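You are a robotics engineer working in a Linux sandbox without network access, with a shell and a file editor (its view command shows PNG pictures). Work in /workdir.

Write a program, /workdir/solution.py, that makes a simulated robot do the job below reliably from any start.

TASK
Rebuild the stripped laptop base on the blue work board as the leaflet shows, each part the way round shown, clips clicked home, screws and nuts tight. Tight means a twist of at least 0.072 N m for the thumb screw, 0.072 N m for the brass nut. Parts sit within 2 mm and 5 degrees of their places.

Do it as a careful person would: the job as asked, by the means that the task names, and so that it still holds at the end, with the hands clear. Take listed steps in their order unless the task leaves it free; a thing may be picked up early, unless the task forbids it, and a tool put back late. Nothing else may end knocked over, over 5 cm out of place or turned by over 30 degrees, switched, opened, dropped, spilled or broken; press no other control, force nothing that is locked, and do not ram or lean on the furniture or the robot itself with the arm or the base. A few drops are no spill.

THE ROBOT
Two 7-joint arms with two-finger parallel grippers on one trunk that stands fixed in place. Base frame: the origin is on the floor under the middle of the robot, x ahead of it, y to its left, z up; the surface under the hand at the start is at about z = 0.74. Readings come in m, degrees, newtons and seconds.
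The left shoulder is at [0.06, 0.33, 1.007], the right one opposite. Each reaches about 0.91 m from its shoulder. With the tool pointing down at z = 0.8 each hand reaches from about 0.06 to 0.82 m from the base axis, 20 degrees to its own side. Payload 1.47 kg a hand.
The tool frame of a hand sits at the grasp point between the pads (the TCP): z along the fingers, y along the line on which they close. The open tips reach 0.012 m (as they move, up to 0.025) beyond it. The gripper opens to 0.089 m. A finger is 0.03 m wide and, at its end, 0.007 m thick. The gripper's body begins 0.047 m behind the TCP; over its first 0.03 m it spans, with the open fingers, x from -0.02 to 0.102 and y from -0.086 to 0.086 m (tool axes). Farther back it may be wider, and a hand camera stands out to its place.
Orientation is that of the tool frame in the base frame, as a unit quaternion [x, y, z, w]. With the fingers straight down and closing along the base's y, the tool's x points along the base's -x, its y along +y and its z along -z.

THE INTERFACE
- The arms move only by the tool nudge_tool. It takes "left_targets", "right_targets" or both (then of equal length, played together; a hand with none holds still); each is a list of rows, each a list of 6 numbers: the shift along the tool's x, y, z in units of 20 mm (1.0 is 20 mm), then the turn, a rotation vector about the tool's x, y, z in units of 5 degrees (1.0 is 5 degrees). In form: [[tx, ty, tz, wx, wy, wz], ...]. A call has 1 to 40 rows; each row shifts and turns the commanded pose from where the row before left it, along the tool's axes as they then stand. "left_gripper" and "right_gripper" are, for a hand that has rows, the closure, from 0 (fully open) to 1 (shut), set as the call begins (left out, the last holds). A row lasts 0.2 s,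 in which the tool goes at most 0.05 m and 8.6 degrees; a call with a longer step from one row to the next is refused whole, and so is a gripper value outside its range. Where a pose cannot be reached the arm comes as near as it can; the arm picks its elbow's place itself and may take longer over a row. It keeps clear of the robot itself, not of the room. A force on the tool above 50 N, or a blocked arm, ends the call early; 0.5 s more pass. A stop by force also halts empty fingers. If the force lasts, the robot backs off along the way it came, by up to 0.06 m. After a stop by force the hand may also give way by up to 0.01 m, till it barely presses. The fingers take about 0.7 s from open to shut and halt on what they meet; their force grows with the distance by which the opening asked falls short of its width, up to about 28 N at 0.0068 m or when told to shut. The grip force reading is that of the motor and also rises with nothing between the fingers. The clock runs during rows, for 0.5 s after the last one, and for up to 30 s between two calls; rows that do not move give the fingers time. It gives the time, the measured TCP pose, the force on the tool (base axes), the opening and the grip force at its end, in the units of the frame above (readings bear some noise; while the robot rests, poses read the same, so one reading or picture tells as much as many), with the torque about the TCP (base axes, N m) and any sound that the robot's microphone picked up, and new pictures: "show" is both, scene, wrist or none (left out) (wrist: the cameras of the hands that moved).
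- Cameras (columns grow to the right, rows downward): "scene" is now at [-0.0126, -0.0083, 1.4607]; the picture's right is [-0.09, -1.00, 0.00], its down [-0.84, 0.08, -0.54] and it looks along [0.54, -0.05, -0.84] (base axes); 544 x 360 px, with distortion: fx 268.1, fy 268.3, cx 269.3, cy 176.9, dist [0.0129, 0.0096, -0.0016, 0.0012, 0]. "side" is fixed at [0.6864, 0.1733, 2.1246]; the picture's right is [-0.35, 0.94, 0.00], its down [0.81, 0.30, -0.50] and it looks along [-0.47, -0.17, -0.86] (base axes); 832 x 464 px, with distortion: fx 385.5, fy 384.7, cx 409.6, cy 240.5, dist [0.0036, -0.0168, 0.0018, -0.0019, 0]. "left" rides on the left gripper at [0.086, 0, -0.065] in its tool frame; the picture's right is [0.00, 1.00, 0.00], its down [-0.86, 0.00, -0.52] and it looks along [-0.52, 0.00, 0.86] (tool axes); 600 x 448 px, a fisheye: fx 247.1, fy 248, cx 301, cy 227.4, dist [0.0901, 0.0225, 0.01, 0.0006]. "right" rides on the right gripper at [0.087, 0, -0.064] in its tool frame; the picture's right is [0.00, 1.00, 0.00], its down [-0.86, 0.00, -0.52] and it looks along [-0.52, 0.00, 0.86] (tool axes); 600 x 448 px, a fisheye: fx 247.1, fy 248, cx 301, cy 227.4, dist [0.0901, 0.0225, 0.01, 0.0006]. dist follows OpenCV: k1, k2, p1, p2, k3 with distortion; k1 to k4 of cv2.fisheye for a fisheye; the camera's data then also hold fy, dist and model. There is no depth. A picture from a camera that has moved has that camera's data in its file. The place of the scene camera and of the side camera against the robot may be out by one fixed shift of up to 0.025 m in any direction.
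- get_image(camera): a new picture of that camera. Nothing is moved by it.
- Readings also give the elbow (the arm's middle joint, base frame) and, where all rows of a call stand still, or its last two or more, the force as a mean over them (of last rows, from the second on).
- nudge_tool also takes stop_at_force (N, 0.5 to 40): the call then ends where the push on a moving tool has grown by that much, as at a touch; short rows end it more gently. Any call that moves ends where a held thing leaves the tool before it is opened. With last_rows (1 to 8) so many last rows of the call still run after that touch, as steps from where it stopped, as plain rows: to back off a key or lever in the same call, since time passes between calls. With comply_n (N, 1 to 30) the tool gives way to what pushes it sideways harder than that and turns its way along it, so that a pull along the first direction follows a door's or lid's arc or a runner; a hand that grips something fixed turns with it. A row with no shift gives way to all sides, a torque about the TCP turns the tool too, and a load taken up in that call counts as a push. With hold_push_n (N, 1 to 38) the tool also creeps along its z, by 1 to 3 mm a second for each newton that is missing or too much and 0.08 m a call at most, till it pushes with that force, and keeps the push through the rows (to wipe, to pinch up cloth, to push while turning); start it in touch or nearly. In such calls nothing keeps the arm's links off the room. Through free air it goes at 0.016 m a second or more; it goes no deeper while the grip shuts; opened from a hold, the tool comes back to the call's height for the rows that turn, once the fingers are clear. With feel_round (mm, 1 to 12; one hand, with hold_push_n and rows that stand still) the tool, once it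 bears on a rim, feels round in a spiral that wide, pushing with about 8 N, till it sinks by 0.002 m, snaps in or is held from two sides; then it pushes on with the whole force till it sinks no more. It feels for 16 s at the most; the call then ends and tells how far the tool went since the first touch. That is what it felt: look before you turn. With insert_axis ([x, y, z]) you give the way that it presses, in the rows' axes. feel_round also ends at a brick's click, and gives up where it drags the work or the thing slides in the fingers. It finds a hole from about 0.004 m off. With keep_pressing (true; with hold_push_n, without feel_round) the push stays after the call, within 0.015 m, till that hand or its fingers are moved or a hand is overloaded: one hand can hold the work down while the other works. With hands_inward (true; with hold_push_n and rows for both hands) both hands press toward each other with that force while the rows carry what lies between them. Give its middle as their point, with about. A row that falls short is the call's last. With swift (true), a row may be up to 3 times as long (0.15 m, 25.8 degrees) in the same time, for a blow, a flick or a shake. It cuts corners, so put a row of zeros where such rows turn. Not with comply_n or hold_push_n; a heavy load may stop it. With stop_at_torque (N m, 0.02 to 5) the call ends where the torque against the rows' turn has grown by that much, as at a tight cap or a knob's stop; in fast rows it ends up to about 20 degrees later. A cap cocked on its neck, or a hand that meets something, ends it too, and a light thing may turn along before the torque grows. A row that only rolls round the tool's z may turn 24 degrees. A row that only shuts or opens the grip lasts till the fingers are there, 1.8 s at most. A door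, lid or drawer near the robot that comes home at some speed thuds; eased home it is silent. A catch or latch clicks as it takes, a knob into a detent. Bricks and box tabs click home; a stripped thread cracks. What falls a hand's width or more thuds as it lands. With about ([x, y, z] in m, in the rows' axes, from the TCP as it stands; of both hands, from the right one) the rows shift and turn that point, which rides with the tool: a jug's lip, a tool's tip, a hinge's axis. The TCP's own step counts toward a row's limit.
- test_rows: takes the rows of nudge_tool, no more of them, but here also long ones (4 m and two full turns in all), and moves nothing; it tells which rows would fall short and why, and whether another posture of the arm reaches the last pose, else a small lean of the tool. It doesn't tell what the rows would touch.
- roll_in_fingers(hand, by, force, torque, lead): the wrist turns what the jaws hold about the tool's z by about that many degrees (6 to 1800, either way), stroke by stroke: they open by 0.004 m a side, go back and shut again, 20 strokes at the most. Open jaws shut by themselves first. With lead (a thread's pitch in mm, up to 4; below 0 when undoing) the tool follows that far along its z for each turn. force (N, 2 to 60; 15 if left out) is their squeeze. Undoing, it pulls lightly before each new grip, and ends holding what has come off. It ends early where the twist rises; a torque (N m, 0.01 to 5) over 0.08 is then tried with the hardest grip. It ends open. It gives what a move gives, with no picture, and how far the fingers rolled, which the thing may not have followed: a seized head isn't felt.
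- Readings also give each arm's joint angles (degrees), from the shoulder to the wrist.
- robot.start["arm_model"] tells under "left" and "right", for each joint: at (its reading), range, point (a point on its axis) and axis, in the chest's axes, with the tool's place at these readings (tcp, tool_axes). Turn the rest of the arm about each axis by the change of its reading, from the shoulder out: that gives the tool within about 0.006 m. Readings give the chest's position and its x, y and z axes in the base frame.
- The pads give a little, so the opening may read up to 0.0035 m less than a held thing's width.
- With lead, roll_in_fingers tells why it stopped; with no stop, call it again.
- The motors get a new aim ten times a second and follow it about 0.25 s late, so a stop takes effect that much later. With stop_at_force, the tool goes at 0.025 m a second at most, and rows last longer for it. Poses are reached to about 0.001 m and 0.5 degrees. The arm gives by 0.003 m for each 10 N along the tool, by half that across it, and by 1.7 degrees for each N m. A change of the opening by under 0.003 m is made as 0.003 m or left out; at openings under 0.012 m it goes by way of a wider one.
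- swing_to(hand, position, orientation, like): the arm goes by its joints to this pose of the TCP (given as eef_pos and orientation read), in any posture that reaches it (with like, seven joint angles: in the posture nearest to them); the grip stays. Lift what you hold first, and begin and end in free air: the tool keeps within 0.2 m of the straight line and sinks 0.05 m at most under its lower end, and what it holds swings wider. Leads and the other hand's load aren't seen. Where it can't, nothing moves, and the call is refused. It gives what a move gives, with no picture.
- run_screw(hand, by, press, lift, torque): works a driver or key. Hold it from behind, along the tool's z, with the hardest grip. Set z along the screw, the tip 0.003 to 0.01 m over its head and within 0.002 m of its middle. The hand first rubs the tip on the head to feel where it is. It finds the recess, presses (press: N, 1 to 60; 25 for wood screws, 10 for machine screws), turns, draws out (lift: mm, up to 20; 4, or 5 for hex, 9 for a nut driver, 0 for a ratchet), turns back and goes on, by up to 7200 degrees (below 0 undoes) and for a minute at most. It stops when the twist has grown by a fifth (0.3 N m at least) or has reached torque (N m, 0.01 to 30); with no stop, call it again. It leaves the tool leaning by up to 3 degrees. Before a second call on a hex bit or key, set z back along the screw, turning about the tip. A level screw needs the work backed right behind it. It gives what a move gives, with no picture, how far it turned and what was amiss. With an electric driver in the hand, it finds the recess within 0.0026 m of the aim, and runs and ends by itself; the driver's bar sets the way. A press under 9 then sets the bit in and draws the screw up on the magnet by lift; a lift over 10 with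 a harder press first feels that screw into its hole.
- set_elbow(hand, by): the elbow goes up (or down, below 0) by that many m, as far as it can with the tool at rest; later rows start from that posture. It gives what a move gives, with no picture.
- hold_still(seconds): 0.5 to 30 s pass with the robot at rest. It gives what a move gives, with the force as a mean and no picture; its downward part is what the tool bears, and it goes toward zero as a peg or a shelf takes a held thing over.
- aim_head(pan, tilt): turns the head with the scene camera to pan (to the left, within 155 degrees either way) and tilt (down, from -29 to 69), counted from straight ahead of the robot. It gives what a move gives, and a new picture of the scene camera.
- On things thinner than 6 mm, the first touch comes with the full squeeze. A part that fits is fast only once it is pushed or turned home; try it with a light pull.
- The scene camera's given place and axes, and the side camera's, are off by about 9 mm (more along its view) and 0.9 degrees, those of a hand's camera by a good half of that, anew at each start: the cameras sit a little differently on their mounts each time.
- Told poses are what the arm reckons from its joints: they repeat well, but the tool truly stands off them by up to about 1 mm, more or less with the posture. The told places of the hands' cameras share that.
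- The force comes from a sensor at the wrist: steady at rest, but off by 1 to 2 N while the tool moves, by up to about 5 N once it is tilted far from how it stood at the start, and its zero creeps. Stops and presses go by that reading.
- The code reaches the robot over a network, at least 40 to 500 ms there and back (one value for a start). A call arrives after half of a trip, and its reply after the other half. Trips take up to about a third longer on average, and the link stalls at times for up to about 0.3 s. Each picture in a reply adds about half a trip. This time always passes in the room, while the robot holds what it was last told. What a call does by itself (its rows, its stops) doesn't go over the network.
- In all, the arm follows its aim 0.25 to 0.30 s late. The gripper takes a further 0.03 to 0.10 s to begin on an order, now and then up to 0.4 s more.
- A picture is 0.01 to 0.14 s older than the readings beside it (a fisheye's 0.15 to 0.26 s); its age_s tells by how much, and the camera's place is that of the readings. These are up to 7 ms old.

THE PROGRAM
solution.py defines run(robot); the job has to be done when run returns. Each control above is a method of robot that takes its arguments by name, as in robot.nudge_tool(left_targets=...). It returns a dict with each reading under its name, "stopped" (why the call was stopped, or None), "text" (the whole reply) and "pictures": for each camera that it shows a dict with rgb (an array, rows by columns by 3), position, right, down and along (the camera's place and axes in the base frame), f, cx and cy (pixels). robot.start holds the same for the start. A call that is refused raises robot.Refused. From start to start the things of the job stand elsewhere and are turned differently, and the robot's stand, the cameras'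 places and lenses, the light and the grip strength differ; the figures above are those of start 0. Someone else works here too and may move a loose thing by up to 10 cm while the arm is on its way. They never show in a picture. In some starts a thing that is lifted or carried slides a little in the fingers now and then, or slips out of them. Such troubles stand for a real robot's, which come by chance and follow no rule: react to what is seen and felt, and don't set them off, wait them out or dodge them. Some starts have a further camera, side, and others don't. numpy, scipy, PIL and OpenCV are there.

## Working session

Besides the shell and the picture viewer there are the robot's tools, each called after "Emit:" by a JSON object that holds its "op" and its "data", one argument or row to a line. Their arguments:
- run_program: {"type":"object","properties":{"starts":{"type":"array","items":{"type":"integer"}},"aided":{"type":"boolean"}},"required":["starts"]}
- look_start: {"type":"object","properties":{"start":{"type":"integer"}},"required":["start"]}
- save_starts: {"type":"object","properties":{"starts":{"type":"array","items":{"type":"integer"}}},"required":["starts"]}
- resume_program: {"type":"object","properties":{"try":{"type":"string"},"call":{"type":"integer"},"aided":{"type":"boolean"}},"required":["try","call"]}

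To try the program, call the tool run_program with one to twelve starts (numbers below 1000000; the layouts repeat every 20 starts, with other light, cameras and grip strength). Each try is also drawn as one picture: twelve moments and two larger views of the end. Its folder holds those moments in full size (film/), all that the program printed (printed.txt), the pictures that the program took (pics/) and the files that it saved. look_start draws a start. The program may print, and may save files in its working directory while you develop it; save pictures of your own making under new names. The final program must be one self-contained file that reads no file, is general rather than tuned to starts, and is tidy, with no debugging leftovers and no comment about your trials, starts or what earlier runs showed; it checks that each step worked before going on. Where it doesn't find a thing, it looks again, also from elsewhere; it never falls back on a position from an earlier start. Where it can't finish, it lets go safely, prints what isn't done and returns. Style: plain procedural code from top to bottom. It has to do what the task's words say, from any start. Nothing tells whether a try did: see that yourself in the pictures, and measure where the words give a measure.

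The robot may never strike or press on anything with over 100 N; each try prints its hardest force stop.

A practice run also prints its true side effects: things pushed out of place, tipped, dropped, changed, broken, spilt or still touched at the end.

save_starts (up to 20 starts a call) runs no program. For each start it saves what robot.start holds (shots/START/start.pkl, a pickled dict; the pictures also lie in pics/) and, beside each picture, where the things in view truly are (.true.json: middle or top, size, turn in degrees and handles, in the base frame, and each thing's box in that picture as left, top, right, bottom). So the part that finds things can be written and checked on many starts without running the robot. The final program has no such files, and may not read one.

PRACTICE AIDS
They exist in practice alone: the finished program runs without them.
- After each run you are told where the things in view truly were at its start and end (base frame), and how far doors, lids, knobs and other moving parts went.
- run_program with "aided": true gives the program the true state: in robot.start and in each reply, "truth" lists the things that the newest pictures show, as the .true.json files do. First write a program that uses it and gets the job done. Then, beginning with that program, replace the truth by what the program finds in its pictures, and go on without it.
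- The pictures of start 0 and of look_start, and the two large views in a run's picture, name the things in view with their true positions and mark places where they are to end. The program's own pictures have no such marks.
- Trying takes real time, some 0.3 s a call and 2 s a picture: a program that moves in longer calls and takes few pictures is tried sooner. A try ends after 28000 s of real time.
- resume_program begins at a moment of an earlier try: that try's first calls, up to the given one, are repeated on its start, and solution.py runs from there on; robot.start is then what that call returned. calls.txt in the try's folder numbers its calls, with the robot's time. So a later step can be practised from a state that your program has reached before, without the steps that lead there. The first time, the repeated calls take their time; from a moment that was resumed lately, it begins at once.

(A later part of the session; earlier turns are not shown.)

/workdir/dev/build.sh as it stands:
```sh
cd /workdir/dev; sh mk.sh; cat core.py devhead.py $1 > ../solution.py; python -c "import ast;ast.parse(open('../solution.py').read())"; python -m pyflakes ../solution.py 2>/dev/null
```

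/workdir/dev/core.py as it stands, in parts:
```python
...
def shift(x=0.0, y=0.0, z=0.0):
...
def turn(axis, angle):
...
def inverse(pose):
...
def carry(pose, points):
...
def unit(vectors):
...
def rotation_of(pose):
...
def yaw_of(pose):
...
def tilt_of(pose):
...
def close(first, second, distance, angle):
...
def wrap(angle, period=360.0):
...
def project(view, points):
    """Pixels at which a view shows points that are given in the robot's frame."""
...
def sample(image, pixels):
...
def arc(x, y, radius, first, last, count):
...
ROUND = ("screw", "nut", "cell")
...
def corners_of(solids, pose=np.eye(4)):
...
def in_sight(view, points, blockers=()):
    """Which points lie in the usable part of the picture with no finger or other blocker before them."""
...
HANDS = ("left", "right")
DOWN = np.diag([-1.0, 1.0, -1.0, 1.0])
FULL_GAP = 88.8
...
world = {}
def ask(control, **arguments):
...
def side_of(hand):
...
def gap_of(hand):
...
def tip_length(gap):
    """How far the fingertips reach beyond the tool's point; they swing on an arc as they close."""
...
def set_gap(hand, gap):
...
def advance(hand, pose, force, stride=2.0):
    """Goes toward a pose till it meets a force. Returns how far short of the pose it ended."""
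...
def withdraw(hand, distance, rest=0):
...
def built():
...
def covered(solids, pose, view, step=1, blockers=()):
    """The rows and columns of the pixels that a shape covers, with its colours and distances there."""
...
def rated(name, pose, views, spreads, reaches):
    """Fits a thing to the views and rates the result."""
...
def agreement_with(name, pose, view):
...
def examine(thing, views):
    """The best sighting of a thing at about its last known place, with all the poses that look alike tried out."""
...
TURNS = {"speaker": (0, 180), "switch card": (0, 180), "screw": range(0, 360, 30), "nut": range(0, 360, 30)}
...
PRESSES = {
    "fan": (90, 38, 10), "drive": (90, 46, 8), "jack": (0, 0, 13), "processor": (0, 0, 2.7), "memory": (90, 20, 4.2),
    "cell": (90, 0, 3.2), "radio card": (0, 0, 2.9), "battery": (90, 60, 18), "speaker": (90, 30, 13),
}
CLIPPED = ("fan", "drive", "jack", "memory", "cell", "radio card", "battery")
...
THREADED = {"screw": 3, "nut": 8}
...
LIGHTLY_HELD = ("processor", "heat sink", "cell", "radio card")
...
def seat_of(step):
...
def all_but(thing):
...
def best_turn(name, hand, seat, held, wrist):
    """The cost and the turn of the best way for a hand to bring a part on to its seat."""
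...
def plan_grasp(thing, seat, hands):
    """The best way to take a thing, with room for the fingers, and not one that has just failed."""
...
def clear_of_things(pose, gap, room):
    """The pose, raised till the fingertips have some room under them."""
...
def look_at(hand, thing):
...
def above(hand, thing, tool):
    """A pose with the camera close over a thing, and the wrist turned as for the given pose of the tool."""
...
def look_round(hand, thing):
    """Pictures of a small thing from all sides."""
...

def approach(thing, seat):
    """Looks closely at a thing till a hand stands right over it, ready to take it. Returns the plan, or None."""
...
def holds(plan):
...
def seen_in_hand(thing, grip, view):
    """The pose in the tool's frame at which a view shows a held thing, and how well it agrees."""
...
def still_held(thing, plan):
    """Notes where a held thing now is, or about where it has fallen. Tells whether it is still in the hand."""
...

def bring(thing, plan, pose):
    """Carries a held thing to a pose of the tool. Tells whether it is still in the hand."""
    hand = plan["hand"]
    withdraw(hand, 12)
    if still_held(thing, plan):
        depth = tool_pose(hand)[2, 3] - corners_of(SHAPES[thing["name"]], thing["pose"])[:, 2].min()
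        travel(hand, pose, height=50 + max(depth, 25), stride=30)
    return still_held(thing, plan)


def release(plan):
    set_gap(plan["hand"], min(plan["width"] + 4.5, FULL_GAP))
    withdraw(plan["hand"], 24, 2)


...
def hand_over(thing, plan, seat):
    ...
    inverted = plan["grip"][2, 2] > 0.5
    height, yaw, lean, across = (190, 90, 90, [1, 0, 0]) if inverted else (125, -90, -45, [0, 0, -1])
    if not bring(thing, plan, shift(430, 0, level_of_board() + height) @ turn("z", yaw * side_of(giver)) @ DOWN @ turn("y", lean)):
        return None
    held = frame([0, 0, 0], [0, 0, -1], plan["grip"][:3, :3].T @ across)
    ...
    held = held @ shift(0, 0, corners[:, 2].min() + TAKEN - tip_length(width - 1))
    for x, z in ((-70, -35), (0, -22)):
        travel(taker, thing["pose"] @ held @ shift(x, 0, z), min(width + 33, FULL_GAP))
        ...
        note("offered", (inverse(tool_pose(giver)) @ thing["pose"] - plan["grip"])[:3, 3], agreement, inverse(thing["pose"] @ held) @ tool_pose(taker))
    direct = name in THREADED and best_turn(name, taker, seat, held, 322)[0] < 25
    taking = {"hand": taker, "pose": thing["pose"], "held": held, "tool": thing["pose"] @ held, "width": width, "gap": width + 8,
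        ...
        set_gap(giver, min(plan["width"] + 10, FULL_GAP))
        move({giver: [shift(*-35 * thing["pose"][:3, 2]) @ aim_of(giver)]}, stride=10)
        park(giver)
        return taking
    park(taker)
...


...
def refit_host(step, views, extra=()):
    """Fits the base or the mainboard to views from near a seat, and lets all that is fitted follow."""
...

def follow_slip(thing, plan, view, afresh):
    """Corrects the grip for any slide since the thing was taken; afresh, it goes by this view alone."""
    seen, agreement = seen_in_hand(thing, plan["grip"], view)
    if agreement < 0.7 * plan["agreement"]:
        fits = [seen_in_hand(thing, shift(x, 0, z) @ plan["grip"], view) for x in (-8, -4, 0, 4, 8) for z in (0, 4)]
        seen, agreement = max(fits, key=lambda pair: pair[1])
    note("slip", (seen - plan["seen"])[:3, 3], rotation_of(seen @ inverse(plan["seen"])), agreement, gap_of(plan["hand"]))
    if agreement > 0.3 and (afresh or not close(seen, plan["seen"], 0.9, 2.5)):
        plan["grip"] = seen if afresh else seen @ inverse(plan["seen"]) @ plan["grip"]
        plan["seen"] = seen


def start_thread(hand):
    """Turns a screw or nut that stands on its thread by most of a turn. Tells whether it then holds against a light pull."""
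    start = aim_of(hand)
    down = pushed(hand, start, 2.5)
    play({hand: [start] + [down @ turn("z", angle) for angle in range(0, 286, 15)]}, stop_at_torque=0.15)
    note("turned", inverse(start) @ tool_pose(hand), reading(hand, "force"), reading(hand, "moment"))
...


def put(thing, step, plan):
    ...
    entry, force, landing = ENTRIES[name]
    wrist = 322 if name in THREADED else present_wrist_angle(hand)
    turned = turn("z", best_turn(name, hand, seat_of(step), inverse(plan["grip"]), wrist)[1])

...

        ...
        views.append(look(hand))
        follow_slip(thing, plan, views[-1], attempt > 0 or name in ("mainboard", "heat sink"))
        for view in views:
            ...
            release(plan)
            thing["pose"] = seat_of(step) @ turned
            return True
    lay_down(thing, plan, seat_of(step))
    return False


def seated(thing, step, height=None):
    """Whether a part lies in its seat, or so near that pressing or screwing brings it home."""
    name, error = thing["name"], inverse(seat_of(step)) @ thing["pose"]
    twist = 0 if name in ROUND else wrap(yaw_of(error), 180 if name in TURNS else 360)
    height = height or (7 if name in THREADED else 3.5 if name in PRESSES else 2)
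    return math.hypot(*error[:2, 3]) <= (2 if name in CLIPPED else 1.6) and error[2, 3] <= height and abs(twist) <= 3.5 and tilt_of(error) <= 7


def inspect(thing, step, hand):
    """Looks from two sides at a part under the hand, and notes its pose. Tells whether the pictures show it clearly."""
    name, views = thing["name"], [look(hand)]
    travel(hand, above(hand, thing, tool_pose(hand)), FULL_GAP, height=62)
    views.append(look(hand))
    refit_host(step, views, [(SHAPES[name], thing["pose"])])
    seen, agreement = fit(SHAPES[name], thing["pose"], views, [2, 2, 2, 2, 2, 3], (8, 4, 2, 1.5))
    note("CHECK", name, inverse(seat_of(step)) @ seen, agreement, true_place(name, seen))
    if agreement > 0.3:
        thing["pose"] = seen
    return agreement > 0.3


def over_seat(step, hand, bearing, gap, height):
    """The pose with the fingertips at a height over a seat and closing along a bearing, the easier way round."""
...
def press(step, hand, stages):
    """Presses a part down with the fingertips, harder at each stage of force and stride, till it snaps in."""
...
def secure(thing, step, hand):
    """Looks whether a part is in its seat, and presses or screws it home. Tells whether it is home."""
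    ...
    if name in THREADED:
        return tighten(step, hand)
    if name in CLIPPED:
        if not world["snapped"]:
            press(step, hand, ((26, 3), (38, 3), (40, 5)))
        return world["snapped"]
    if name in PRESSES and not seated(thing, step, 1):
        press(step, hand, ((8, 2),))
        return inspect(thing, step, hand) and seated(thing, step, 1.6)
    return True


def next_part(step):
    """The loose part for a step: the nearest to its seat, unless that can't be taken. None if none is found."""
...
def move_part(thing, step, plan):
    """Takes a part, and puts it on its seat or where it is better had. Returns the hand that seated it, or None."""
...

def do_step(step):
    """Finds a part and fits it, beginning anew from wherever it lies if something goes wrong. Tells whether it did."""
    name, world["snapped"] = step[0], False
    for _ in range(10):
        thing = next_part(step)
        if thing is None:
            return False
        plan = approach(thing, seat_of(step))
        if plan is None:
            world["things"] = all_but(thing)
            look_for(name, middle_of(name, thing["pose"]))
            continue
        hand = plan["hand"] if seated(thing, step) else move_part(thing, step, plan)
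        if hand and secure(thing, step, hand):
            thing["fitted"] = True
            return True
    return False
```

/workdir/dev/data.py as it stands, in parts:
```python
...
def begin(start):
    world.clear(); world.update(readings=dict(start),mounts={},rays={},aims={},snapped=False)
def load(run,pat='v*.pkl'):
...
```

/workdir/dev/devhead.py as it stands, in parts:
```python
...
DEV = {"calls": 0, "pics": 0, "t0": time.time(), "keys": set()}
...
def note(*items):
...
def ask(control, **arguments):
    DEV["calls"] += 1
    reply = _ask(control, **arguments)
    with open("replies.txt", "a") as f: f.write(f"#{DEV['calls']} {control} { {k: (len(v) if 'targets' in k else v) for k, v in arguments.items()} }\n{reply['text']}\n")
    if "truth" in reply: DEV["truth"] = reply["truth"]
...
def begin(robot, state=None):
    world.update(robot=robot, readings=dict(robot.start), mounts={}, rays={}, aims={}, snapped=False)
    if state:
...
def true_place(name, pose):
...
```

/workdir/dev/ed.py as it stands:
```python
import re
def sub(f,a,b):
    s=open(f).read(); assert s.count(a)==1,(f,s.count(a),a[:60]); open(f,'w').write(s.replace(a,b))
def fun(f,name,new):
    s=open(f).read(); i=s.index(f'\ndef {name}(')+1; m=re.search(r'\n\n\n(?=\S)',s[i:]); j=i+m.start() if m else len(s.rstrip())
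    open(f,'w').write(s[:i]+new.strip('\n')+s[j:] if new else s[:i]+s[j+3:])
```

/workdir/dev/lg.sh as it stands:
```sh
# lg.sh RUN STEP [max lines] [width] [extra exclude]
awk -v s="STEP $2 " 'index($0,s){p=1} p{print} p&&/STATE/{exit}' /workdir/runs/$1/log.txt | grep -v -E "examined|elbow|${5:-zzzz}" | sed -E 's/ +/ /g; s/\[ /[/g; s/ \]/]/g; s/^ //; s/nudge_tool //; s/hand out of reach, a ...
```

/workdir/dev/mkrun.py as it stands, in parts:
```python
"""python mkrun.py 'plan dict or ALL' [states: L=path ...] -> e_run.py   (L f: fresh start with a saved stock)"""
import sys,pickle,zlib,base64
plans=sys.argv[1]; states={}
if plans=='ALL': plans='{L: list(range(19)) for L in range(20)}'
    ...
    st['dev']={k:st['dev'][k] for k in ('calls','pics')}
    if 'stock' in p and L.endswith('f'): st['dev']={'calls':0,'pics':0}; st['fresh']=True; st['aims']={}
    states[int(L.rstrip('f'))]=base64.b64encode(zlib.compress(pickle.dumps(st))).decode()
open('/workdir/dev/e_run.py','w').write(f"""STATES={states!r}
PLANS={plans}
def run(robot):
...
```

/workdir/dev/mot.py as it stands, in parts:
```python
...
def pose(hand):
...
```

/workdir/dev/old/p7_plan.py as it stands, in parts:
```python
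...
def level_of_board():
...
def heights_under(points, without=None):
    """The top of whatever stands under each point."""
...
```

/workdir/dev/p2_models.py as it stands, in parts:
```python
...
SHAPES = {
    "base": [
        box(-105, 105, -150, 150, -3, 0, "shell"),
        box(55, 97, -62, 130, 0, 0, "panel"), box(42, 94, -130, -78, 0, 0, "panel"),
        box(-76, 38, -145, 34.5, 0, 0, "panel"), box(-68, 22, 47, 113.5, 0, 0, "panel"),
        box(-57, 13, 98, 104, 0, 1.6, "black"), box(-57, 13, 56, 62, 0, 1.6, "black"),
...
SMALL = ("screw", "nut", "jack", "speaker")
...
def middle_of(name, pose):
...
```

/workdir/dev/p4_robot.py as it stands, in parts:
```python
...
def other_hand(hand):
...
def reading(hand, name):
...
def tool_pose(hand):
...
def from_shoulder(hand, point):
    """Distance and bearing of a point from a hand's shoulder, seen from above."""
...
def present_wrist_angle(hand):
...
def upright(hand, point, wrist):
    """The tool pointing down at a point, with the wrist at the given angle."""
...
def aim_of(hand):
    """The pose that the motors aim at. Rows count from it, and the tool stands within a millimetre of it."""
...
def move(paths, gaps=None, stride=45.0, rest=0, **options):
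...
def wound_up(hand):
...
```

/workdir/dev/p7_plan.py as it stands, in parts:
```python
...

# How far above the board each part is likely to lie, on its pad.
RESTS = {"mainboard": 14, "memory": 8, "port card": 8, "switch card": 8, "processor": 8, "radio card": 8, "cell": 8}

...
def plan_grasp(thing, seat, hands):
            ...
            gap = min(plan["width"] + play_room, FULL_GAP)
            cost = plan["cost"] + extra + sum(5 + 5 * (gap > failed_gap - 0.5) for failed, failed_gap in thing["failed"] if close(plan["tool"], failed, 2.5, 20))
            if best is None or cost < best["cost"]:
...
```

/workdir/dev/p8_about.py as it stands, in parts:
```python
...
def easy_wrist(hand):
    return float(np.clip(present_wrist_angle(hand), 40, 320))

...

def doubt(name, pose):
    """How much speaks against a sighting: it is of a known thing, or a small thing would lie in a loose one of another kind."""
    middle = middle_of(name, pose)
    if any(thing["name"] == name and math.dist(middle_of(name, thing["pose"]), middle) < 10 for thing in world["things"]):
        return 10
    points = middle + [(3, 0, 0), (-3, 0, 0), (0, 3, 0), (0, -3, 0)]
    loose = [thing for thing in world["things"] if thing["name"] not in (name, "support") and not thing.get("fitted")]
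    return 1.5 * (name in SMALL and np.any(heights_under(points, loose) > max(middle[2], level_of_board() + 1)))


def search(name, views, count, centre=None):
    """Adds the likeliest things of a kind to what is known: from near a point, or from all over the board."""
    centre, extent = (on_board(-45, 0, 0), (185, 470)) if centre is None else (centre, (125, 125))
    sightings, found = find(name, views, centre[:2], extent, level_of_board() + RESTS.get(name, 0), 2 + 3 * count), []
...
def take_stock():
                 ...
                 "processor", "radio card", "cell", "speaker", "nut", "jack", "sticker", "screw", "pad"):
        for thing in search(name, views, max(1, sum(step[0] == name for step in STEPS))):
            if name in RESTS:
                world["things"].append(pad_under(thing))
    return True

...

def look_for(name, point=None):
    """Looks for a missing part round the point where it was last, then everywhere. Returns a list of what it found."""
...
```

```bash
cd /workdir/dev; sh lg.sh 012_start0 9 40 180 "plan|host"; echo; sh lg.sh 012_start4 9 30 180 "plan|host"; sh lg.sh 012_start4 8 40 180 "plan|host" | tail -12;  sh lg.sh 012_start0 12 40 180 "plan|host" | tail -22
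```

```text
310 p096 742.8 STEP 9 screw
347 p114 797.6 down 3.54 [0.56 -0.3 -3.54] 16.50 [-1. 0.9 2.6]
355 p116 812.6 down 4.18 [-0.19 1. -4.18] 18.40 [-0.1 0. 0.5]
365 p119 838.9 down 6.05 [0.47 0.05 -6.05] 16.50 [0.1 -0.5 0.2]
372 p121 852.6 down 3.55 [0.85 -0.41 -3.55] 18.40 [0.3 0.1 -0.3]
382 p124 870.4 down 6.79 [-0.28 0.19 -6.79] 18.10 [-0.5 -0.2 0.7]
389 p126 880.3 down 4.20 [0.1 0.54 -4.2] 21.30 [0.1 -0.6 0.6]
397 p128 896.3 down 4.78 [0.59 0.82 -4.78] 20.50 [0.2 0. 0.6]
407 p131 919.1 down 3.39 [-0.17 0.29 -3.39] 21.30 [0.8 0. 0.1]
421 p136 949.2 down 4.22 [-0.75 0.48 -4.22] 16.50 [0. 0.1 -0.5]
429 p138 964.6 down 6.56 [-0.75 0.26 -6.56] 20.80 [0.6 -0.1 0.]
430 p138 966.0 STATE 9 real 3845

315 p098 643.1 STEP 9 screw
322 p100 659.9 down 0.64 [-0.11 0.1 -0.64] 22.00 [0.4 0.3 -0.1]
323 p100 661.1 shut [[0.11 -0.1 0.84] r[-0.3 -0. 0.]] 12.10 [0.3 0.5 0.7] 20.5
324 p101 661.1 in hand [0.05 0.18 0.15] [0. 0.32 -0.15] 0.51
328 p102 675.3 offered [1.91 1.7 0.32] 0.83 [[-68.7 -2.41 -37.49] r[-0.2 -0.4 -0.1]]
330 p103 677.0 offered [0.35 1.59 0.27] 0.74 [[0.8 0.31 -21.31] r[-0. 0.2 0.]]
332 p103 679.9 down 0.24 [-0.01 0.17 -0.24] 20.00 [1.1 0.1 0.5]
333 p103 680.9 shut [[0.15 -0.07 0.38] r[0.1 0.1 -0.1]] 12.10 [0.9 0.3 0.6] 20.4
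334 p104 680.9 in hand [-0.55 -0.2 0.2] [-0.05 0.12 0.01] 0.63
343 p106 694.5 slip [0.16 0.03 -0.32] [0.03 -0.22 -0.01] 0.54 12.10
344 p106 697.4 touch [[-0.14 -0.31 4.64] r[-0.2 0.3 -0.1]] [0.7 0.3 1.1] [-0.09 0.12 0.01] 12.10
345 p106 706.7 !! the right went: [0.0001, -0.0003, -0.0022] | stopped in row 3 (right hand): it sank and bears again, or is held from two sides; 
345 p106 706.7 felt [[0.13 -0.02 2.15] r[1.1 0.2 0.]] [0.9 0.9 1.2]
346 p106 707.9 eased [[0.07 0.02 2.15] r[1. 0.3 0.]] [1. 0.6 0.9]
347 p106 713.4 turned [[0.4 -0.01 0.] r[0.3 -0.5 -74.9]] [2.1 1.2 4.2] [-0.07 0.15 0.02]
348 p106 715.0 pulled [[0.5 -0.01 0.] r[0.1 -0.3 -75.]] [1.6 1.4 -4.3]
353 p107 721.0 !! right OOR: row 2 (row 2: joint 1, 7 at its end ; short by 0.02 m and 0.0 degrees)
353 p107 721.0 TRAVEL failed [[20.28 -1.02 -2.14] r[-0.4 -0.4 -0.2]] [175.4 -46.2 -122.9 100.9 -44.6 58.6 175.2]
357 p108 726.9 CHECK screw [[0.41 0.15 1.59] r[0.1 0. 0.]] 0.74 TRUE [28. -66. 13.] yaw -90.0 tilt 0
360 p108 734.4 set 4.74 [0.42 0.18 4.75] [1.1 0.5 1.] [24.1 25.9 16. 114.7 -10.7 40.9 46.8]
299 p098 572.8 !! roll_in_fingers fingers rolled: 102.0 | strokes: 3 | stopped: the twist at the wrist rose to the torque asked for
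299 p098 572.8 rolled [-0.16 0.36 2.63] 18.70 [0.8 0.4 -0.2] [62.1 25.5 -9.4 114.7 6.1 40.4 121.]
303 p098 581.0 set 2.73 [0.04 0.26 2.73] [0.9 0.3 0.9] [50.3 25.2 3. 114.8 -2.1 40.2 54.1]
304 p098 589.2 !! roll_in_fingers fingers rolled: 120.0 | strokes: 2
304 p098 589.2 rolled [-0.06 0.16 2.83] 18.70 [0.6 -0.1 0.3] [67.5 26. -15.1 114.8 10.4 40.5 165.5]
308 p098 598.8 set 2.43 [0.54 0.56 2.53] [1.1 0.1 1.] [48.6 25.3 4.8 114.8 -3.7 40.2 55.4]
309 p098 615.7 !! roll_in_fingers fingers rolled: 109.0 | strokes: 3 | stopped: the twist at the wrist rose to the torque asked for
309 p098 615.7 rolled [0.04 0.46 2.63] 18.70 [0.6 0.7 0.4] [70.5 26.5 -18.4 114.5 12.8 41.2 175.4]
313 p098 625.4 set 2.53 [-0.26 0.56 2.63] [0.8 0.2 0.6] [51.4 25.2 2. 114.9 -1.8 40.1 54.1]
314 p098 641.8 !! roll_in_fingers fingers rolled: 107.0 | strokes: 3 | stopped: the twist at the wrist rose to the torque asked for
314 p098 641.8 rolled [-0.06 0.36 2.73] 18.70 [1.1 0.3 0.3] [76.5 27.5 -24.7 114.5 17.1 41.6 176.2]
315 p098 643.1 STATE 8 real 2671
653 p203 1306.8 STEP 12 nut
659 p205 1315.9 down -0.53 [-0.38 0.18 0.53] 21.60 [0.1 0.3 0.3]
660 p205 1317.4 shut [[0.39 -0.08 -0.53] r[0.1 -0.1 -0.]] 11.90 [0.2 0.3 0.1] 27.6
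661 p206 1317.4 in hand [0.83 -0.08 -0.74] [-0.06 -0.41 -0.01] 0.90
666 p208 1326.4 slip [-0.28 0.04 0.24] [-0.06 -0.12 0.01] 0.73 11.90
667 p208 1329.2 touch [[0.02 -0.41 5.53] r[-0.2 0. -0.2]] [-0.1 0.1 0.8] [-0.01 0.05 0.] 11.90
668 p208 1333.7 turned [[0.03 -0.54 0.5] r[-0.1 -0.2 -74.8]] [0. 0.4 4.4] [-0.03 -0.03 0.01]
669 p208 1335.3 pulled [[0.33 -0.54 0.4] r[-0.1 -0.1 -75.]] [3.1 1.9 -5.5]
675 p210 1340.5 CHECK nut [[0.02 -0.16 4.94] r[0.2 0.4 -89.6]] 0.82 TRUE [-8. -65. 26.] yaw -148.0 tilt 0
677 p210 1346.9 set -0.20 [0.31 0.54 -0.2] [0.4 0.2 0.] [29.8 13.9 -6. 130.3 2.2 35.8 21.8]
678 p210 1407.2 !! roll_in_fingers fingers rolled: 1070.0 | strokes: 7
678 p210 1407.2 rolled [0.71 0.34 0.1] 18.90 [0.2 0. 0.1] [71.1 20.5 -47.6 129.6 25.6 38.6 175.4]
681 p210 1416.3 set -0.60 [0.31 0.74 -0.6] [0.1 0.2 0.2] [51. 15.7 -27. 130. 11.5 36.5 15.3]
682 p210 1484.7 !! roll_in_fingers fingers rolled: 951.0 | strokes: 8 | stopped: the twist at the wrist rose to the torque asked for
682 p210 1484.7 rolled [-0.69 0.84 -2.] 18.40 [0.1 0.2 0.1] [42.4 14.8 -18.3 130.2 6.7 36. 52.5]
685 p210 1490.7 set -0.10 [-0.09 0.04 -0.1] [0.1 0.2 0.1] [37.6 14.3 -13.7 130.2 5.1 36.1 19.9]
686 p210 1501.4 !! roll_in_fingers fingers rolled: 2.0 | strokes: 2 | stopped: the twist at the wrist rose to the torque asked for
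686 p210 1501.4 rolled [-0.09 -0.06 0.2] 18.90 [0.1 0.3 0.3] [37.6 14.1 -13.8 130.4 5.7 35.8 24.2]
687 p210 1502.6 STATE 12 real 6128
```

```bash
cd /workdir/runs; for r in 012_start4 012_start13 012_start2 012_start9; do echo == $r; tail -4 $r/printed.txt | cut -c1-300; tail -2 $r/log.txt | cut -c1-200; done; cd ../dev;  sh lg.sh 012_start12 9 400 180 "plan|host" | tail -25
```

```text
== 012_start4
           ~~~~~~~~~~~~^^
Refused: the controller broke the call off; the robot may have moved
 357 p108  726.9 CHECK screw [[0.41 0.15 1.59] r[0.1 0.  0. ]] 0.74 TRUE [ 28. -66.  13.] yaw -90.0 tilt 0
 360 p108  734.4 set 4.74 [0.42 0.18 4.75] [1.1 0.5 1. ] [ 24.1  25.9  16.  114.7 -10.7  40.9  46.8]
== 012_start13
           ~~~~~~~~~~~~^^
Refused: the controller broke the call off; the robot may have moved
 318 p112  678.4 rolled [ 0.82 -0.03  1.97] 18.90 [-0.3  0.5  0.2] [   4.5   31.8   49.   119.   -35.2   45.2 -143.7]
 322 p112  686.0 set 1.87 [ 0.12 -0.13  1.87] [-0.2  0.2  0.2] [  10.    28.2   42.6  120.2  -29.1   41.9 -108.5]
== 012_start2
           ~~~~~~~~~~~~^^
Refused: the controller broke the call off; the robot may have moved
 721 p329 1190.5 CHECK screw [[ 0.   -0.94  3.32] r[0.7 0.7 0.2]] 0.45 TRUE [-64.  22.  13.] yaw -86.0 tilt 0
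 724 p329 1198.2 set 2.20 [0.74 0.48 2.3 ] [ 0.9 -0.1 -0.1] [ 27.4  31.8   8.1 104.4  -6.4  44.2  38.8]
== 012_start9
           ~~~~~~~~~~~~^^
Refused: the controller broke the call off; the robot may have moved
 451 p175  903.6 rolled [0.17 0.52 2.37] 18.70 [ 0.2 -0.3  0.4] [ -98.2  -36.3  133.3  111.8   36.3   46.9 -175.6]
 455 p175  910.7 set 2.07 [-0.13 -0.58  2.07] [0.3 0.2 0.4] [ -96.5  -37.8  131.1  111.1   37.9   48.4 -165.7]
269 p088 638.9 STEP 9 screw
279 p093 652.9 found screw [[296.3 -75.96 746.89] r[88.6 46.6 -97.1]] 1.54
321 p114 722.0 found screw [[348.86 438.88 754.55] r[47.7 85.8 -43.5]] 2.05
341 p123 768.7 found screw [[297.96 320.09 746.67] r[-83.3 56.6 86.1]] 2.72
353 p129 787.3 found screw [[291.99 304.03 747.04] r[-3. 91.9 3.4]] 2.05
365 p134 810.7 found screw [[289.23 349.4 746.82] r[-8.7 86.3 9.3]] 2.17
372 p137 835.7 moved? 0.21
381 p141 852.0 found screw [[214.88 434.22 746.8] r[-112. 27.5 111.9]] 2.85
384 p142 863.0 !! left OOR: row 15 (row 15: the arm would meet the robot's body; short by 0.009 m and 0.0 degrees)
384 p142 863.0 TRAVEL failed [[-0.78 -0.32 -8.4] r[-0. 0.3 0.1]] [5.4 -93.2 -73.4 180.8 -73.1 93.1 -120.6]
385 p142 863.9 !! left OOR: row 1 (row 1: the arm would meet the robot's body; short by 0.018 m and 0.0 degrees)
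387 p142 869.3 !! left OOR: row 6 (row 6: the arm would meet the robot's body; short by 0.011 m and 0.0 degrees)
390 p143 872.7 !! left OOR: row 1 (row 1: the arm would meet the robot's body; short by 0.011 m and 0.0 degrees)
390 p143 872.7 TRAVEL failed [[110.62 49.44 51.12] r[-0.1 -0.1 18.7]] [8.4 -97.3 -65.1 179.2 -65.3 97.7 -119.1]
391 p143 873.6 !! left OOR: row 1 (row 1: the arm would meet the robot's body; short by 0.043 m and 0.0 degrees)
400 p147 884.5 found screw [[238.47 411.21 746.36] r[126.6 3.3 -123.9]] 2.14
410 p152 899.4 found screw [[291.52 332.78 747.03] r[-0.6 92.9 0.3]] 1.55
426 p159 932.1 found screw [[222.88 198.18 746.79] r[-62.3 73.2 62.6]] 3.03
431 p161 941.1 moved? 0.07
440 p165 951.7 found screw [[172.44 141.45 746.8] r[125.7 3.5 -125.6]] 2.88
440 p165 951.7 STATE 9 real 3624
```

```bash
cd /workdir/dev; cat > /tmp/e8.py <<'E'
import sys; sys.path.insert(0,'/workdir/dev')
from ed import *
F='p8_about.py'
sub(F,'np.clip(present_wrist_angle(hand), 40, 320)','np.clip(present_wrist_angle(hand), 60, 300)')
fun(F,'travel','''
def unwind(hand):
    """Goes up, and brings the arm into an easy posture."""
    move({hand: [raised(tool_pose(hand), 160)]})
    swing(hand, within_reach(hand, upright(hand, tool_pose(hand)[:3, 3], easy_wrist(hand)), 350))


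def travel(hand, pose, gap=None, rest=2, height=85, stride=45):
    """Goes up, across and down to a pose; if the arm's posture is in the way, it takes a better one and tries again."""
    for attempt in range(2):
        if attempt or wound_up(hand) and reading(hand, "grasp_force") < 5:
            note("UNWIND", attempt, inverse(pose) @ tool_pose(hand), reading(hand, "joint angles"))
            unwind(hand)
        now = aim_of(hand)
        stops = [] if close(shift(0, 0, pose[2, 3] - now[2, 3]) @ now, pose, 15, 15) else [raised(now, height), raised(pose, height)]
        stops = [stop for stop, end in zip(stops, (now, pose)) if stop[2, 3] > end[2, 3] + 1]
        reply = move({hand: stops + [pose]}, None if gap is None else {hand: gap}, stride, rest)
        if close(tool_pose(hand), pose, 5, 3) or "left the tool" in reply["text"]:
            break
''')
fun(F,'doubt','''
def doubt(name, pose):
    """How much speaks against a sighting: it is off the table or of a known thing, or a small thing would lie in another."""
    middle = middle_of(name, pose)
    x, y, _ = carry(inverse(world["board"]["pose"]), middle)
    if not (-250 < x < 170 and abs(y) < 520):
        return 10
    if any(thing["name"] == name and math.dist(middle_of(name, thing["pose"]), middle) < 10 for thing in world["things"]):
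        return 10
    points = middle + [(3, 0, 0), (-3, 0, 0), (0, 3, 0), (0, -3, 0)]
    loose = [thing for thing in world["things"] if thing["name"] not in (name, "support") and not thing.get("fitted")]
    return 1.5 * (name in SMALL and np.any(heights_under(points, loose) > max(middle[2], level_of_board() + 1)))
''')
fun(F,'search','''
def search(name, views, count, centre, extent, heights):
    """The likeliest things of a kind within an extent of a centre, at about one of these heights over the board."""
    sightings = [s for height in heights for s in find(name, views, centre[:2], extent, level_of_board() + height, 2 + 3 * count)]
    for sighting in sightings:
        sighting.update(rating=sighting["rating"] - doubt(name, sighting["pose"]), misses=0)
    found = []
    for _ in range(count):
        best = max(sightings, key=rating_of, default=None)
        if best and best["rating"] > (0.5 if name in GRIPS else 1.5):
            found.append(best)
            note("found", name, best["pose"], best["rating"])
            for view in views:
                explain([best], view, 300)
            sightings = [s for s in sightings if s is not best and (
                math.dist(middle_of(name, s["pose"]), middle_of(name, best["pose"])) > 3 * SHAPES[name][0]["radius"]
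                or suitability(name, s["pose"], best_views(name, s["pose"], views, 3)) > 0.3)]
    return found
''')
sub(F,'''        for thing in search(name, views, max(1, sum(step[0] == name for step in STEPS))):
            if name in RESTS:
                world["things"].append(pad_under(thing))
''','''        count = max(1, sum(step[0] == name for step in STEPS))
        found = search(name, views, count, on_board(-45, 0, 0), (185, 470), [RESTS.get(name, 0)])
        world["things"] += found + [pad_under(thing) for thing in found if name in RESTS]
''')
fun(F,'look_for','''
def survey_round(point):
    """Pictures of the surroundings of a point, taken with the nearer hand."""
    hand, views = min(HANDS, key=lambda hand: from_shoulder(hand, point)[0]), []
    park(other_hand(hand))
    for offset in ((-50, -60, 0), (-50, 60, 0), (50, 60, 0), (50, -60, 0)):
        travel(hand, overlooking(hand, point + offset, 125, easy_wrist(hand)), FULL_GAP)
        views.append(look(hand))
    return account_for(views)


def look_for(name, point):
    """Yields sightings of a missing part: from round a point, then from ever farther off. The weak ones come last."""
    centres, weak = [on_board(x, y, 0) for x in (-125, 35) for y in (-340, -110, 110, 340)], []
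    for centre in [point] + sorted(centres, key=lambda centre: math.dist(centre, point)):
        found = search(name, survey_round(centre), 2, centre, (125, 125), (0, 10))
        weak += [sighting for sighting in found if sighting["rating"] <= 2]
        yield from (sighting for sighting in found if sighting["rating"] > 2)
    yield from sorted(weak, key=rating_of, reverse=True)[:3]
''')
sub('p7_plan.py','RESTS = {"mainboard": 14,','RESTS = {"mainboard": 14, "heat sink": 0,')
sub('p7_plan.py','# How far above the board each part is likely to lie, on its pad.','# The parts that lie on pads at first, and how far above the board that keeps them.')
sub('p7_plan.py','for failed, failed_gap in thing["failed"] if','for failed, failed_gap in world["failed"] if')
E
python /tmp/e8.py; grep -n "failed" p*.py | cut -c1-150
```

```text
p7_plan.py:174:    """The best way to take a thing, with room for the fingers, and not one that has just failed."""
p7_plan.py:189:            cost = plan["cost"] + extra + sum(5 + 5 * (gap > failed_gap - 0.5) for failed, failed_gap in world["failed"] if close(plan[
p9_handle.py:87:    thing["failed"].append((plan["tool"], plan["gap"]))
p9_handle.py:326:        return distance + 1000 * (len(thing["failed"]) >= 3 and distance > 40)
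p9_handle.py:328:    if all(len(thing["failed"]) == 3 for thing in loose()):
```

```bash
cd /workdir/dev; cat > /tmp/e9.py <<'E'
import sys; sys.path.insert(0,'/workdir/dev')
from ed import *
F='p9_handle.py'
fun(F,'approach','''
def credible(sighting):
    """Whether a close look shows a thing well enough; among the many shapes inside the base that takes more."""
    x, y, _ = carry(inverse(world["base"]["pose"]), middle_of(sighting["name"], sighting["pose"]))
    return sighting["rating"] > (1.6 if abs(x) < 105 and abs(y) < 150 else 0.6)


def approach(thing, seat):
    """Looks closely at a thing till a hand stands right over it, ready to take it. Returns the plan, or None."""
    name, plan = thing["name"], plan_grasp(thing, seat, HANDS)
    hand, views, moves, restarted = plan["hand"], [], 0, False
    park(other_hand(hand))
    while True:
        if not views:
            travel(hand, above(hand, thing, plan["tool"]), FULL_GAP)
            views.append(look_at(hand, thing))
        sighting = examine(thing, views)
        unsure = sighting["rating"] < 3.5 or tilt_of(sighting["pose"]) > 30
        if name in ("jack", "nut") and len(views) == 1 and credible(sighting) and unsure:
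            thing["pose"] = sighting["pose"]
            views += look_round(hand, thing)
            sighting = examine(thing, views)
        if moves and not restarted and agreement_with(name, sighting["pose"], views[-1]) < 0.25:
            note("moved?", agreement_with(name, sighting["pose"], views[-1]))
            views, moves, restarted = [], 0, True
            continue
        if not credible(sighting):
            return None
        thing["pose"] = sighting["pose"]
        plan = plan_grasp(thing, seat, [hand])
        ready = clear_of_things(plan["tool"] @ shift(0, 0, -22), plan["gap"] + 25, 4)
        note("plan", plan["hand"], plan["purpose"], plan["held"], plan["gap"], plan["cost"], agreement_with(name, sighting["pose"], views[-1]))
        if not (moves and close(ready, tool_pose(hand), 8, 12)):
            travel(hand, ready, min(plan["gap"] + 25, FULL_GAP), height=62)
            moves += 1
            if moves < 4:
                views.append(look_at(hand, thing))
                continue
        move({hand: [ready @ shift(0, 0, 3)]}, {hand: plan["gap"]}, stride=4, rest=1)
        return plan
''')
fun(F,'take','''
def surface_of(thing, grip, view):
    """Points on a held thing, in its own frame, and the tones that a view shows there."""
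    pose = view["tool"] @ grip
    rows, columns, _, distances = covered(SHAPES[thing["name"]], pose, view, 2, view["blockers"][:1])
    points = carry(view["pose"], world["rays"][view["camera"]][rows, columns] * distances[:, None])
    return carry(inverse(pose), points), view["tones"][rows, columns]


def unlikeness(surface, grip, view):
    """How little a view shows a held thing's surface where a grip puts it: from 0, just alike, to 1, unrelated."""
    points = carry(view["tool"] @ grip, surface[0])
    seen = in_sight(view, points)
    if seen.sum() < 0.3 * len(seen) + 5:
        return 1.0
    now, before = sample(view["tones"], project(view, points[seen])[None])[0], surface[1][seen]
    return 1 - float(unit((now - now.mean(0)).ravel()) @ unit((before - before.mean(0)).ravel()))


def take(thing, plan):
    """Closes the hand on a thing, and notes how the thing sits in it. Tells whether it holds."""
    hand = plan["hand"]
    short = advance(hand, plan["tool"], 4, 4)
    note("down", short, (inverse(plan["tool"]) @ tool_pose(hand))[:3, 3], gap_of(hand), reading(hand, "force"))
    if short < 2:
        for squeeze in (2, 8) if name_is_thin else (8,):
            set_gap(hand, max(plan["width"] - squeeze, 0))
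        error = inverse(tool_pose(hand)) @ plan["tool"]
        note("shut", error, gap_of(hand), reading(hand, "force"), reading(hand, "grasp_force"))
        if holds(plan):
            view = look(hand)
            plan["grip"] = shift(error[0, 3], 0, error[2, 3]) @ turn("y", rotation_of(error)[1]) @ inverse(plan["held"])
            plan["seen"] = seen_in_hand(thing, plan["grip"], view)[0]
            plan["surface"] = surface_of(thing, plan["seen"], view)
            note("in hand", (plan["seen"] - plan["grip"])[:3, 3], rotation_of(plan["seen"] @ inverse(plan["grip"])))
            thing.update(pose=plan["pose"], guessed=False, loose_in_seat=False)
            world["snapped"] = False
            return True
        set_gap(hand, plan["gap"])
    world["failed"].append((plan["tool"], plan["gap"]))
    thing["misses"] += 1
    withdraw(hand, 30)
    return False
'''.replace('name_is_thin','thing["name"] in LIGHTLY_HELD'))
fun(F,'bring','''
def bring(thing, plan, pose):
    """Carries a held thing to a pose of the tool, or lets it go if it is fast. Tells whether it is still in the hand."""
    hand = plan["hand"]
    if move({hand: [aim_of(hand) @ shift(0, 0, -12)]}, stride=4, stop_at_force=12)["stopped"] and holds(plan):
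        note("FAST", reading(hand, "force"))
        thing["misses"] += 1
        release(plan)
        return False
    if still_held(thing, plan):
        depth = tool_pose(hand)[2, 3] - corners_of(SHAPES[thing["name"]], thing["pose"])[:, 2].min()
        travel(hand, pose, height=40 + max(depth, 25), stride=30)
    return still_held(thing, plan)
''')
sub(F,'''    height, yaw, lean, across = (190, 90, 90, [1, 0, 0]) if inverted else (125, -90, -45, [0, 0, -1])
    if not bring(thing, plan, shift(430, 0, level_of_board() + height) @ turn("z", yaw * side_of(giver)) @ DOWN @ turn("y", lean)):
''','''    beside = min((on_board(-30, y, 72) for y in (235, -235)), key=lambda point: abs(point[1]))
    place, yaw, lean, across = ([430, 0, level_of_board() + 190], 90, 90, [1, 0, 0]) if inverted else (beside, -90, -35, [0, 0, -1])
    if not bring(thing, plan, shift(*place) @ turn("z", yaw * side_of(giver)) @ DOWN @ turn("y", lean)):
''')
sub(F,'for x, z in ((-70, -35), (0, -22)):','for x, z in ((-45, -30), (0, -22)):')
sub(F,'best_turn(name, taker, seat, held, 322)','best_turn(name, taker, seat, held, 315)')
sub(F,'''        move({giver: [shift(*-35 * thing["pose"][:3, 2]) @ aim_of(giver)]}, stride=10)
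        park(giver)
''','''        aside = shift(*-10 * thing["pose"][:3, 2]) @ aim_of(giver)
        move({giver: [aside, aside @ shift(0, 0, -50)]}, stride=15)
        park(giver)
        thing["upended"] = False
''')
fun(F,'follow_slip','''
def follow_slip(thing, plan, view, afresh):
    """Corrects the grip for any slide since the thing was taken; afresh, it goes by this view alone."""
    unmoved = unlikeness(plan["surface"], plan["seen"], view)
    if unmoved > 0.08:
        slides = [seen_in_hand(thing, shift(x, 0, z) @ plan["seen"], view)[0] for x, z in ((0, 0), (0, 3), (0, 6), (0, 9), (5, 0), (-5, 0))]
        seen = min(slides, key=lambda slide: unlikeness(plan["surface"], slide, view))
        note("slip", unmoved, unlikeness(plan["surface"], seen, view), (seen - plan["seen"])[:3, 3], rotation_of(seen @ inverse(plan["seen"])))
        if unlikeness(plan["surface"], seen, view) < 0.6 * unmoved:
            plan.update(grip=seen @ inverse(plan["seen"]) @ plan["grip"], seen=seen)
    if afresh:
        seen, agreement = seen_in_hand(thing, plan["seen"], view)
        note("afresh", (seen - plan["grip"])[:3, 3], rotation_of(seen @ inverse(plan["grip"])), agreement)
        if agreement > 0.3:
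            plan["grip"] = seen
''')
sub(F,'for angle in range(0, 286, 15)]','for angle in np.arange(0, present_wrist_angle(hand) - 40, 15)]')
sub(F,'wrist = 322 if name in THREADED','wrist = 315 if name in THREADED')
sub(F,'attempt > 0 or name in ("mainboard", "heat sink"))','attempt > 0 or name == "mainboard")')
sub(F,'''            thing["pose"] = seat_of(step) @ turned
            return True
    lay_down''','''            thing["pose"] = seat_of(step) @ turned
            return True
    thing["upended"] = name == "nut" and landed
    lay_down''')
fun(F,'seated','''
def seated(thing, step, height=None):
    """Whether a part lies in its seat, or so near that pressing or screwing brings it home."""
    name, error = thing["name"], inverse(seat_of(step)) @ thing["pose"]
    twist = 0 if name in ROUND else wrap(yaw_of(error), 180 if name in TURNS else 360)
    height = height or (4.5 if name in THREADED else 3.5 if name in PRESSES else 2)
    return (math.hypot(*error[:2, 3]) <= (2 if name in CLIPPED else 1.6) and -2 < error[2, 3] <= height
            and abs(twist) <= 3.5 and tilt_of(error) <= 7)
''')
fun(F,'inspect','''
def inspect(thing, step, hand):
    """Looks from two sides at a part under the hand, and notes its pose. Tells whether the pictures show it clearly."""
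    name, views = thing["name"], [look_at(hand, thing)]
    travel(hand, above(hand, thing, upright(hand, thing["pose"][:3, 3], easy_wrist(hand))), FULL_GAP, height=62)
    views.append(look_at(hand, thing))
    refit_host(step, views, [(SHAPES[name], thing["pose"])])
    sighting = rated(name, thing["pose"], views, [2, 2, 2, 2, 2, 3], (8, 4, 2, 1.5))
    note("CHECK", name, inverse(seat_of(step)) @ sighting["pose"], sighting["agreement"], sighting["rating"], true_place(name, sighting["pose"]))
    if sighting["agreement"] < 0.3 or sighting["rating"] < 1:
        return False
    thing["pose"] = sighting["pose"]
    return True
''')
fun(F,'tighten','''
def run_down(hand, point):
    """Turns a screw or nut between the fingertips by a few long strokes of the wrist, or till it resists."""
    for _ in range(4):
        roll(hand, point, 310, 19)
        reply = roll(hand, point, 50, 10, stop_at_torque=0.1)
        note("stroke", present_wrist_angle(hand), tool_pose(hand)[:3, 3] - point, gap_of(hand), reading(hand, "force"), reading(hand, "moment"))
        if reply["stopped"]:
            break


def tighten(step, hand):
    """Turns a screw or nut till it is tight, and tries that once more from another side. Tells whether it is."""
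    seat = seat_of(step)
    swept = carry(seat, [(*point, 0) for radius in (12, 18, 24) for point in arc(0, 0, radius, 0, 355, 72)])
    point = np.r_[seat[:2, 3], max(heights_under(swept, built()).max() + 1, seat[2, 3] + 5) + tip_length(12)]
    travel(hand, upright(hand, point + [0, 0, 18], easy_wrist(hand)), 19, 3, 62)
    short = advance(hand, upright(hand, point, easy_wrist(hand)), 3)
    note("set", short, point[2] - seat[2, 3] - tip_length(12), reading(hand, "force"), reading(hand, "joint angles"))
    point[2] += short + 0.6 if short > 0.8 else 0
    stops = 0
    for wrist in (200, 150) * 4:
        if not stops:
            run_down(hand, point)
        roll(hand, point, wrist, 19)
        text = ask("roll_in_fingers", hand=hand, by=120, force=25, torque=0.12, lead=0.05)["text"]
        note("rolled", tool_pose(hand)[:3, 3] - point, gap_of(hand), reading(hand, "force"), reading(hand, "joint angles"))
        rolled = re.search(r"fingers rolled: (-?[\\d.]+)", text)
        stops = (2 if stops and float(rolled[1]) < 30 else 1) if rolled and "twist" in text else 0
        if stops == 2:
            break
    move({hand: [upright(hand, point + [0, 0, 20], present_wrist_angle(hand))]}, {hand: 19}, stride=8, rest=2)
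    return stops == 2
''')
sub(F,'''        return tighten(step, hand)
''','''        return tighten(step, hand) and inspect(thing, step, hand) and seated(thing, step, 1.5)
''')
fun(F,'next_part','''
def next_part(step, leads):
    """The loose part for a step: the nearest to its seat, unless that has often been missed. None if there is none.

    While fewer parts of the kind are known than are needed, it takes up one of the leads."""
    def loose():
        return [thing for thing in world["things"] if thing["name"] == step[0] and not thing.get("fitted")]

    needed = sum(later[0] == step[0] for later in STEPS[STEPS.index(step):])
    if sum(thing["misses"] < 3 for thing in loose()) < needed:
        world["things"] += [{**lead, "guessed": True} for lead in itertools.islice(leads, 1)]
    return min(loose(), key=lambda thing: math.dist(thing["pose"][:2, 3], seat_of(step)[:2, 3]) + 1000 * (thing["misses"] // 3), default=None)
''')
fun(F,'do_step','''
def do_step(step):
    """Finds a part and fits it, beginning anew from wherever it lies if something goes wrong. Tells whether it did."""
    name, world["snapped"] = step[0], False
    leads = look_for(name, seat_of(step)[:3, 3])
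    for _ in range(16):
        thing = next_part(step, leads)
        if thing is None:
            return False
        plan = approach(thing, seat_of(step))
        if plan is None:
            world["things"] = all_but(thing)
            if not thing.get("guessed"):
                leads = look_for(name, middle_of(name, thing["pose"]))
            continue
        hand = plan["hand"] if seated(thing, step) and not thing.pop("loose_in_seat", False) else move_part(thing, step, plan)
        if hand and secure(thing, step, hand):
            thing["fitted"] = True
            return True
    return False
''')
sub(F,'''            press(step, hand, ((26, 3), (38, 3), (40, 5)))
''','''            press(step, hand, ((26, 3), (38, 3), (40, 5)))
        thing["loose_in_seat"] = not world["snapped"]
''')
sub(F,'''        return inspect(thing, step, hand) and seated(thing, step, 1.6)
''','''        thing["loose_in_seat"] = not (inspect(thing, step, hand) and seated(thing, step, 1.6))
        return not thing["loose_in_seat"]
''')
sub(F,'thing.update(pose=plan["pose"], guessed=False, loose_in_seat=False)','thing.update(pose=plan["pose"], guessed=False)')
sub('z_run.py','aims={}, snapped','aims={}, failed=[], snapped')
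sub('devhead.py','aims={}, snapped','aims={}, failed=[], snapped')
sub('data.py','aims={},snapped','aims={},failed=[],snapped')
sub('devhead.py','''    DEV["calls"] += 1
''','''    DEV["calls"] += 1
    if time.time() - DEV["t0"] > LIMIT: note("TIME LIMIT"); raise TimeoutError("dev time limit")
''')
sub('mkrun.py','STATES={states!r}','STATES={states!r}\nLIMIT={limit}')
sub('mkrun.py','plans=sys.argv[1]; states={}','plans=sys.argv[1]; states={}; limit=int(sys.argv.pop(2))')
sub('mkrun.py',"st['fresh']=True;","st['fresh']=True; [t.update(misses=0) for t in st['things']];")
E
python /tmp/e9.py; sh mk.sh; python lint.py core.py; git -C /workdir status 2>&1 | head -1; grep -n "set_gap(hand, max\|set_gap(hand, plan" old/p9*
```

```text
undefined note in .examine
undefined note in .travel
undefined note in .locate_base
undefined note in .calibrate
undefined note in .search
undefined note in .approach
undefined note in .take
undefined note in .still_held
undefined note in .bring
undefined note in .lay_down
undefined note in .hand_over
undefined note in .refit_host
undefined note in .follow_slip
undefined note in .start_thread
undefined note in .put
undefined note in .inspect
undefined true_place in .inspect
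undefined note in .press
undefined note in .run_down
undefined note in .tighten
unused globals: ['do_step', 'take_stock']
bash: line 490: git: command not found
old/p9_012.py:77:        set_gap(hand, max(plan["width"] - 8, 0))
old/p9_012.py:86:        set_gap(hand, plan["gap"])
old/p9_handle.py:65:        set_gap(hand, max(plan["width"] - 8, 0))
old/p9_handle.py:72:        set_gap(hand, plan["gap"])
old/p9_handle.py:212:    set_gap(hand, plan["width"] + 4.5)
old/p9_handle.py:258:    set_gap(hand, plan["width"] + 6)
old/p9_handle.py:269:        set_gap(hand, plan["width"] + 8)
```

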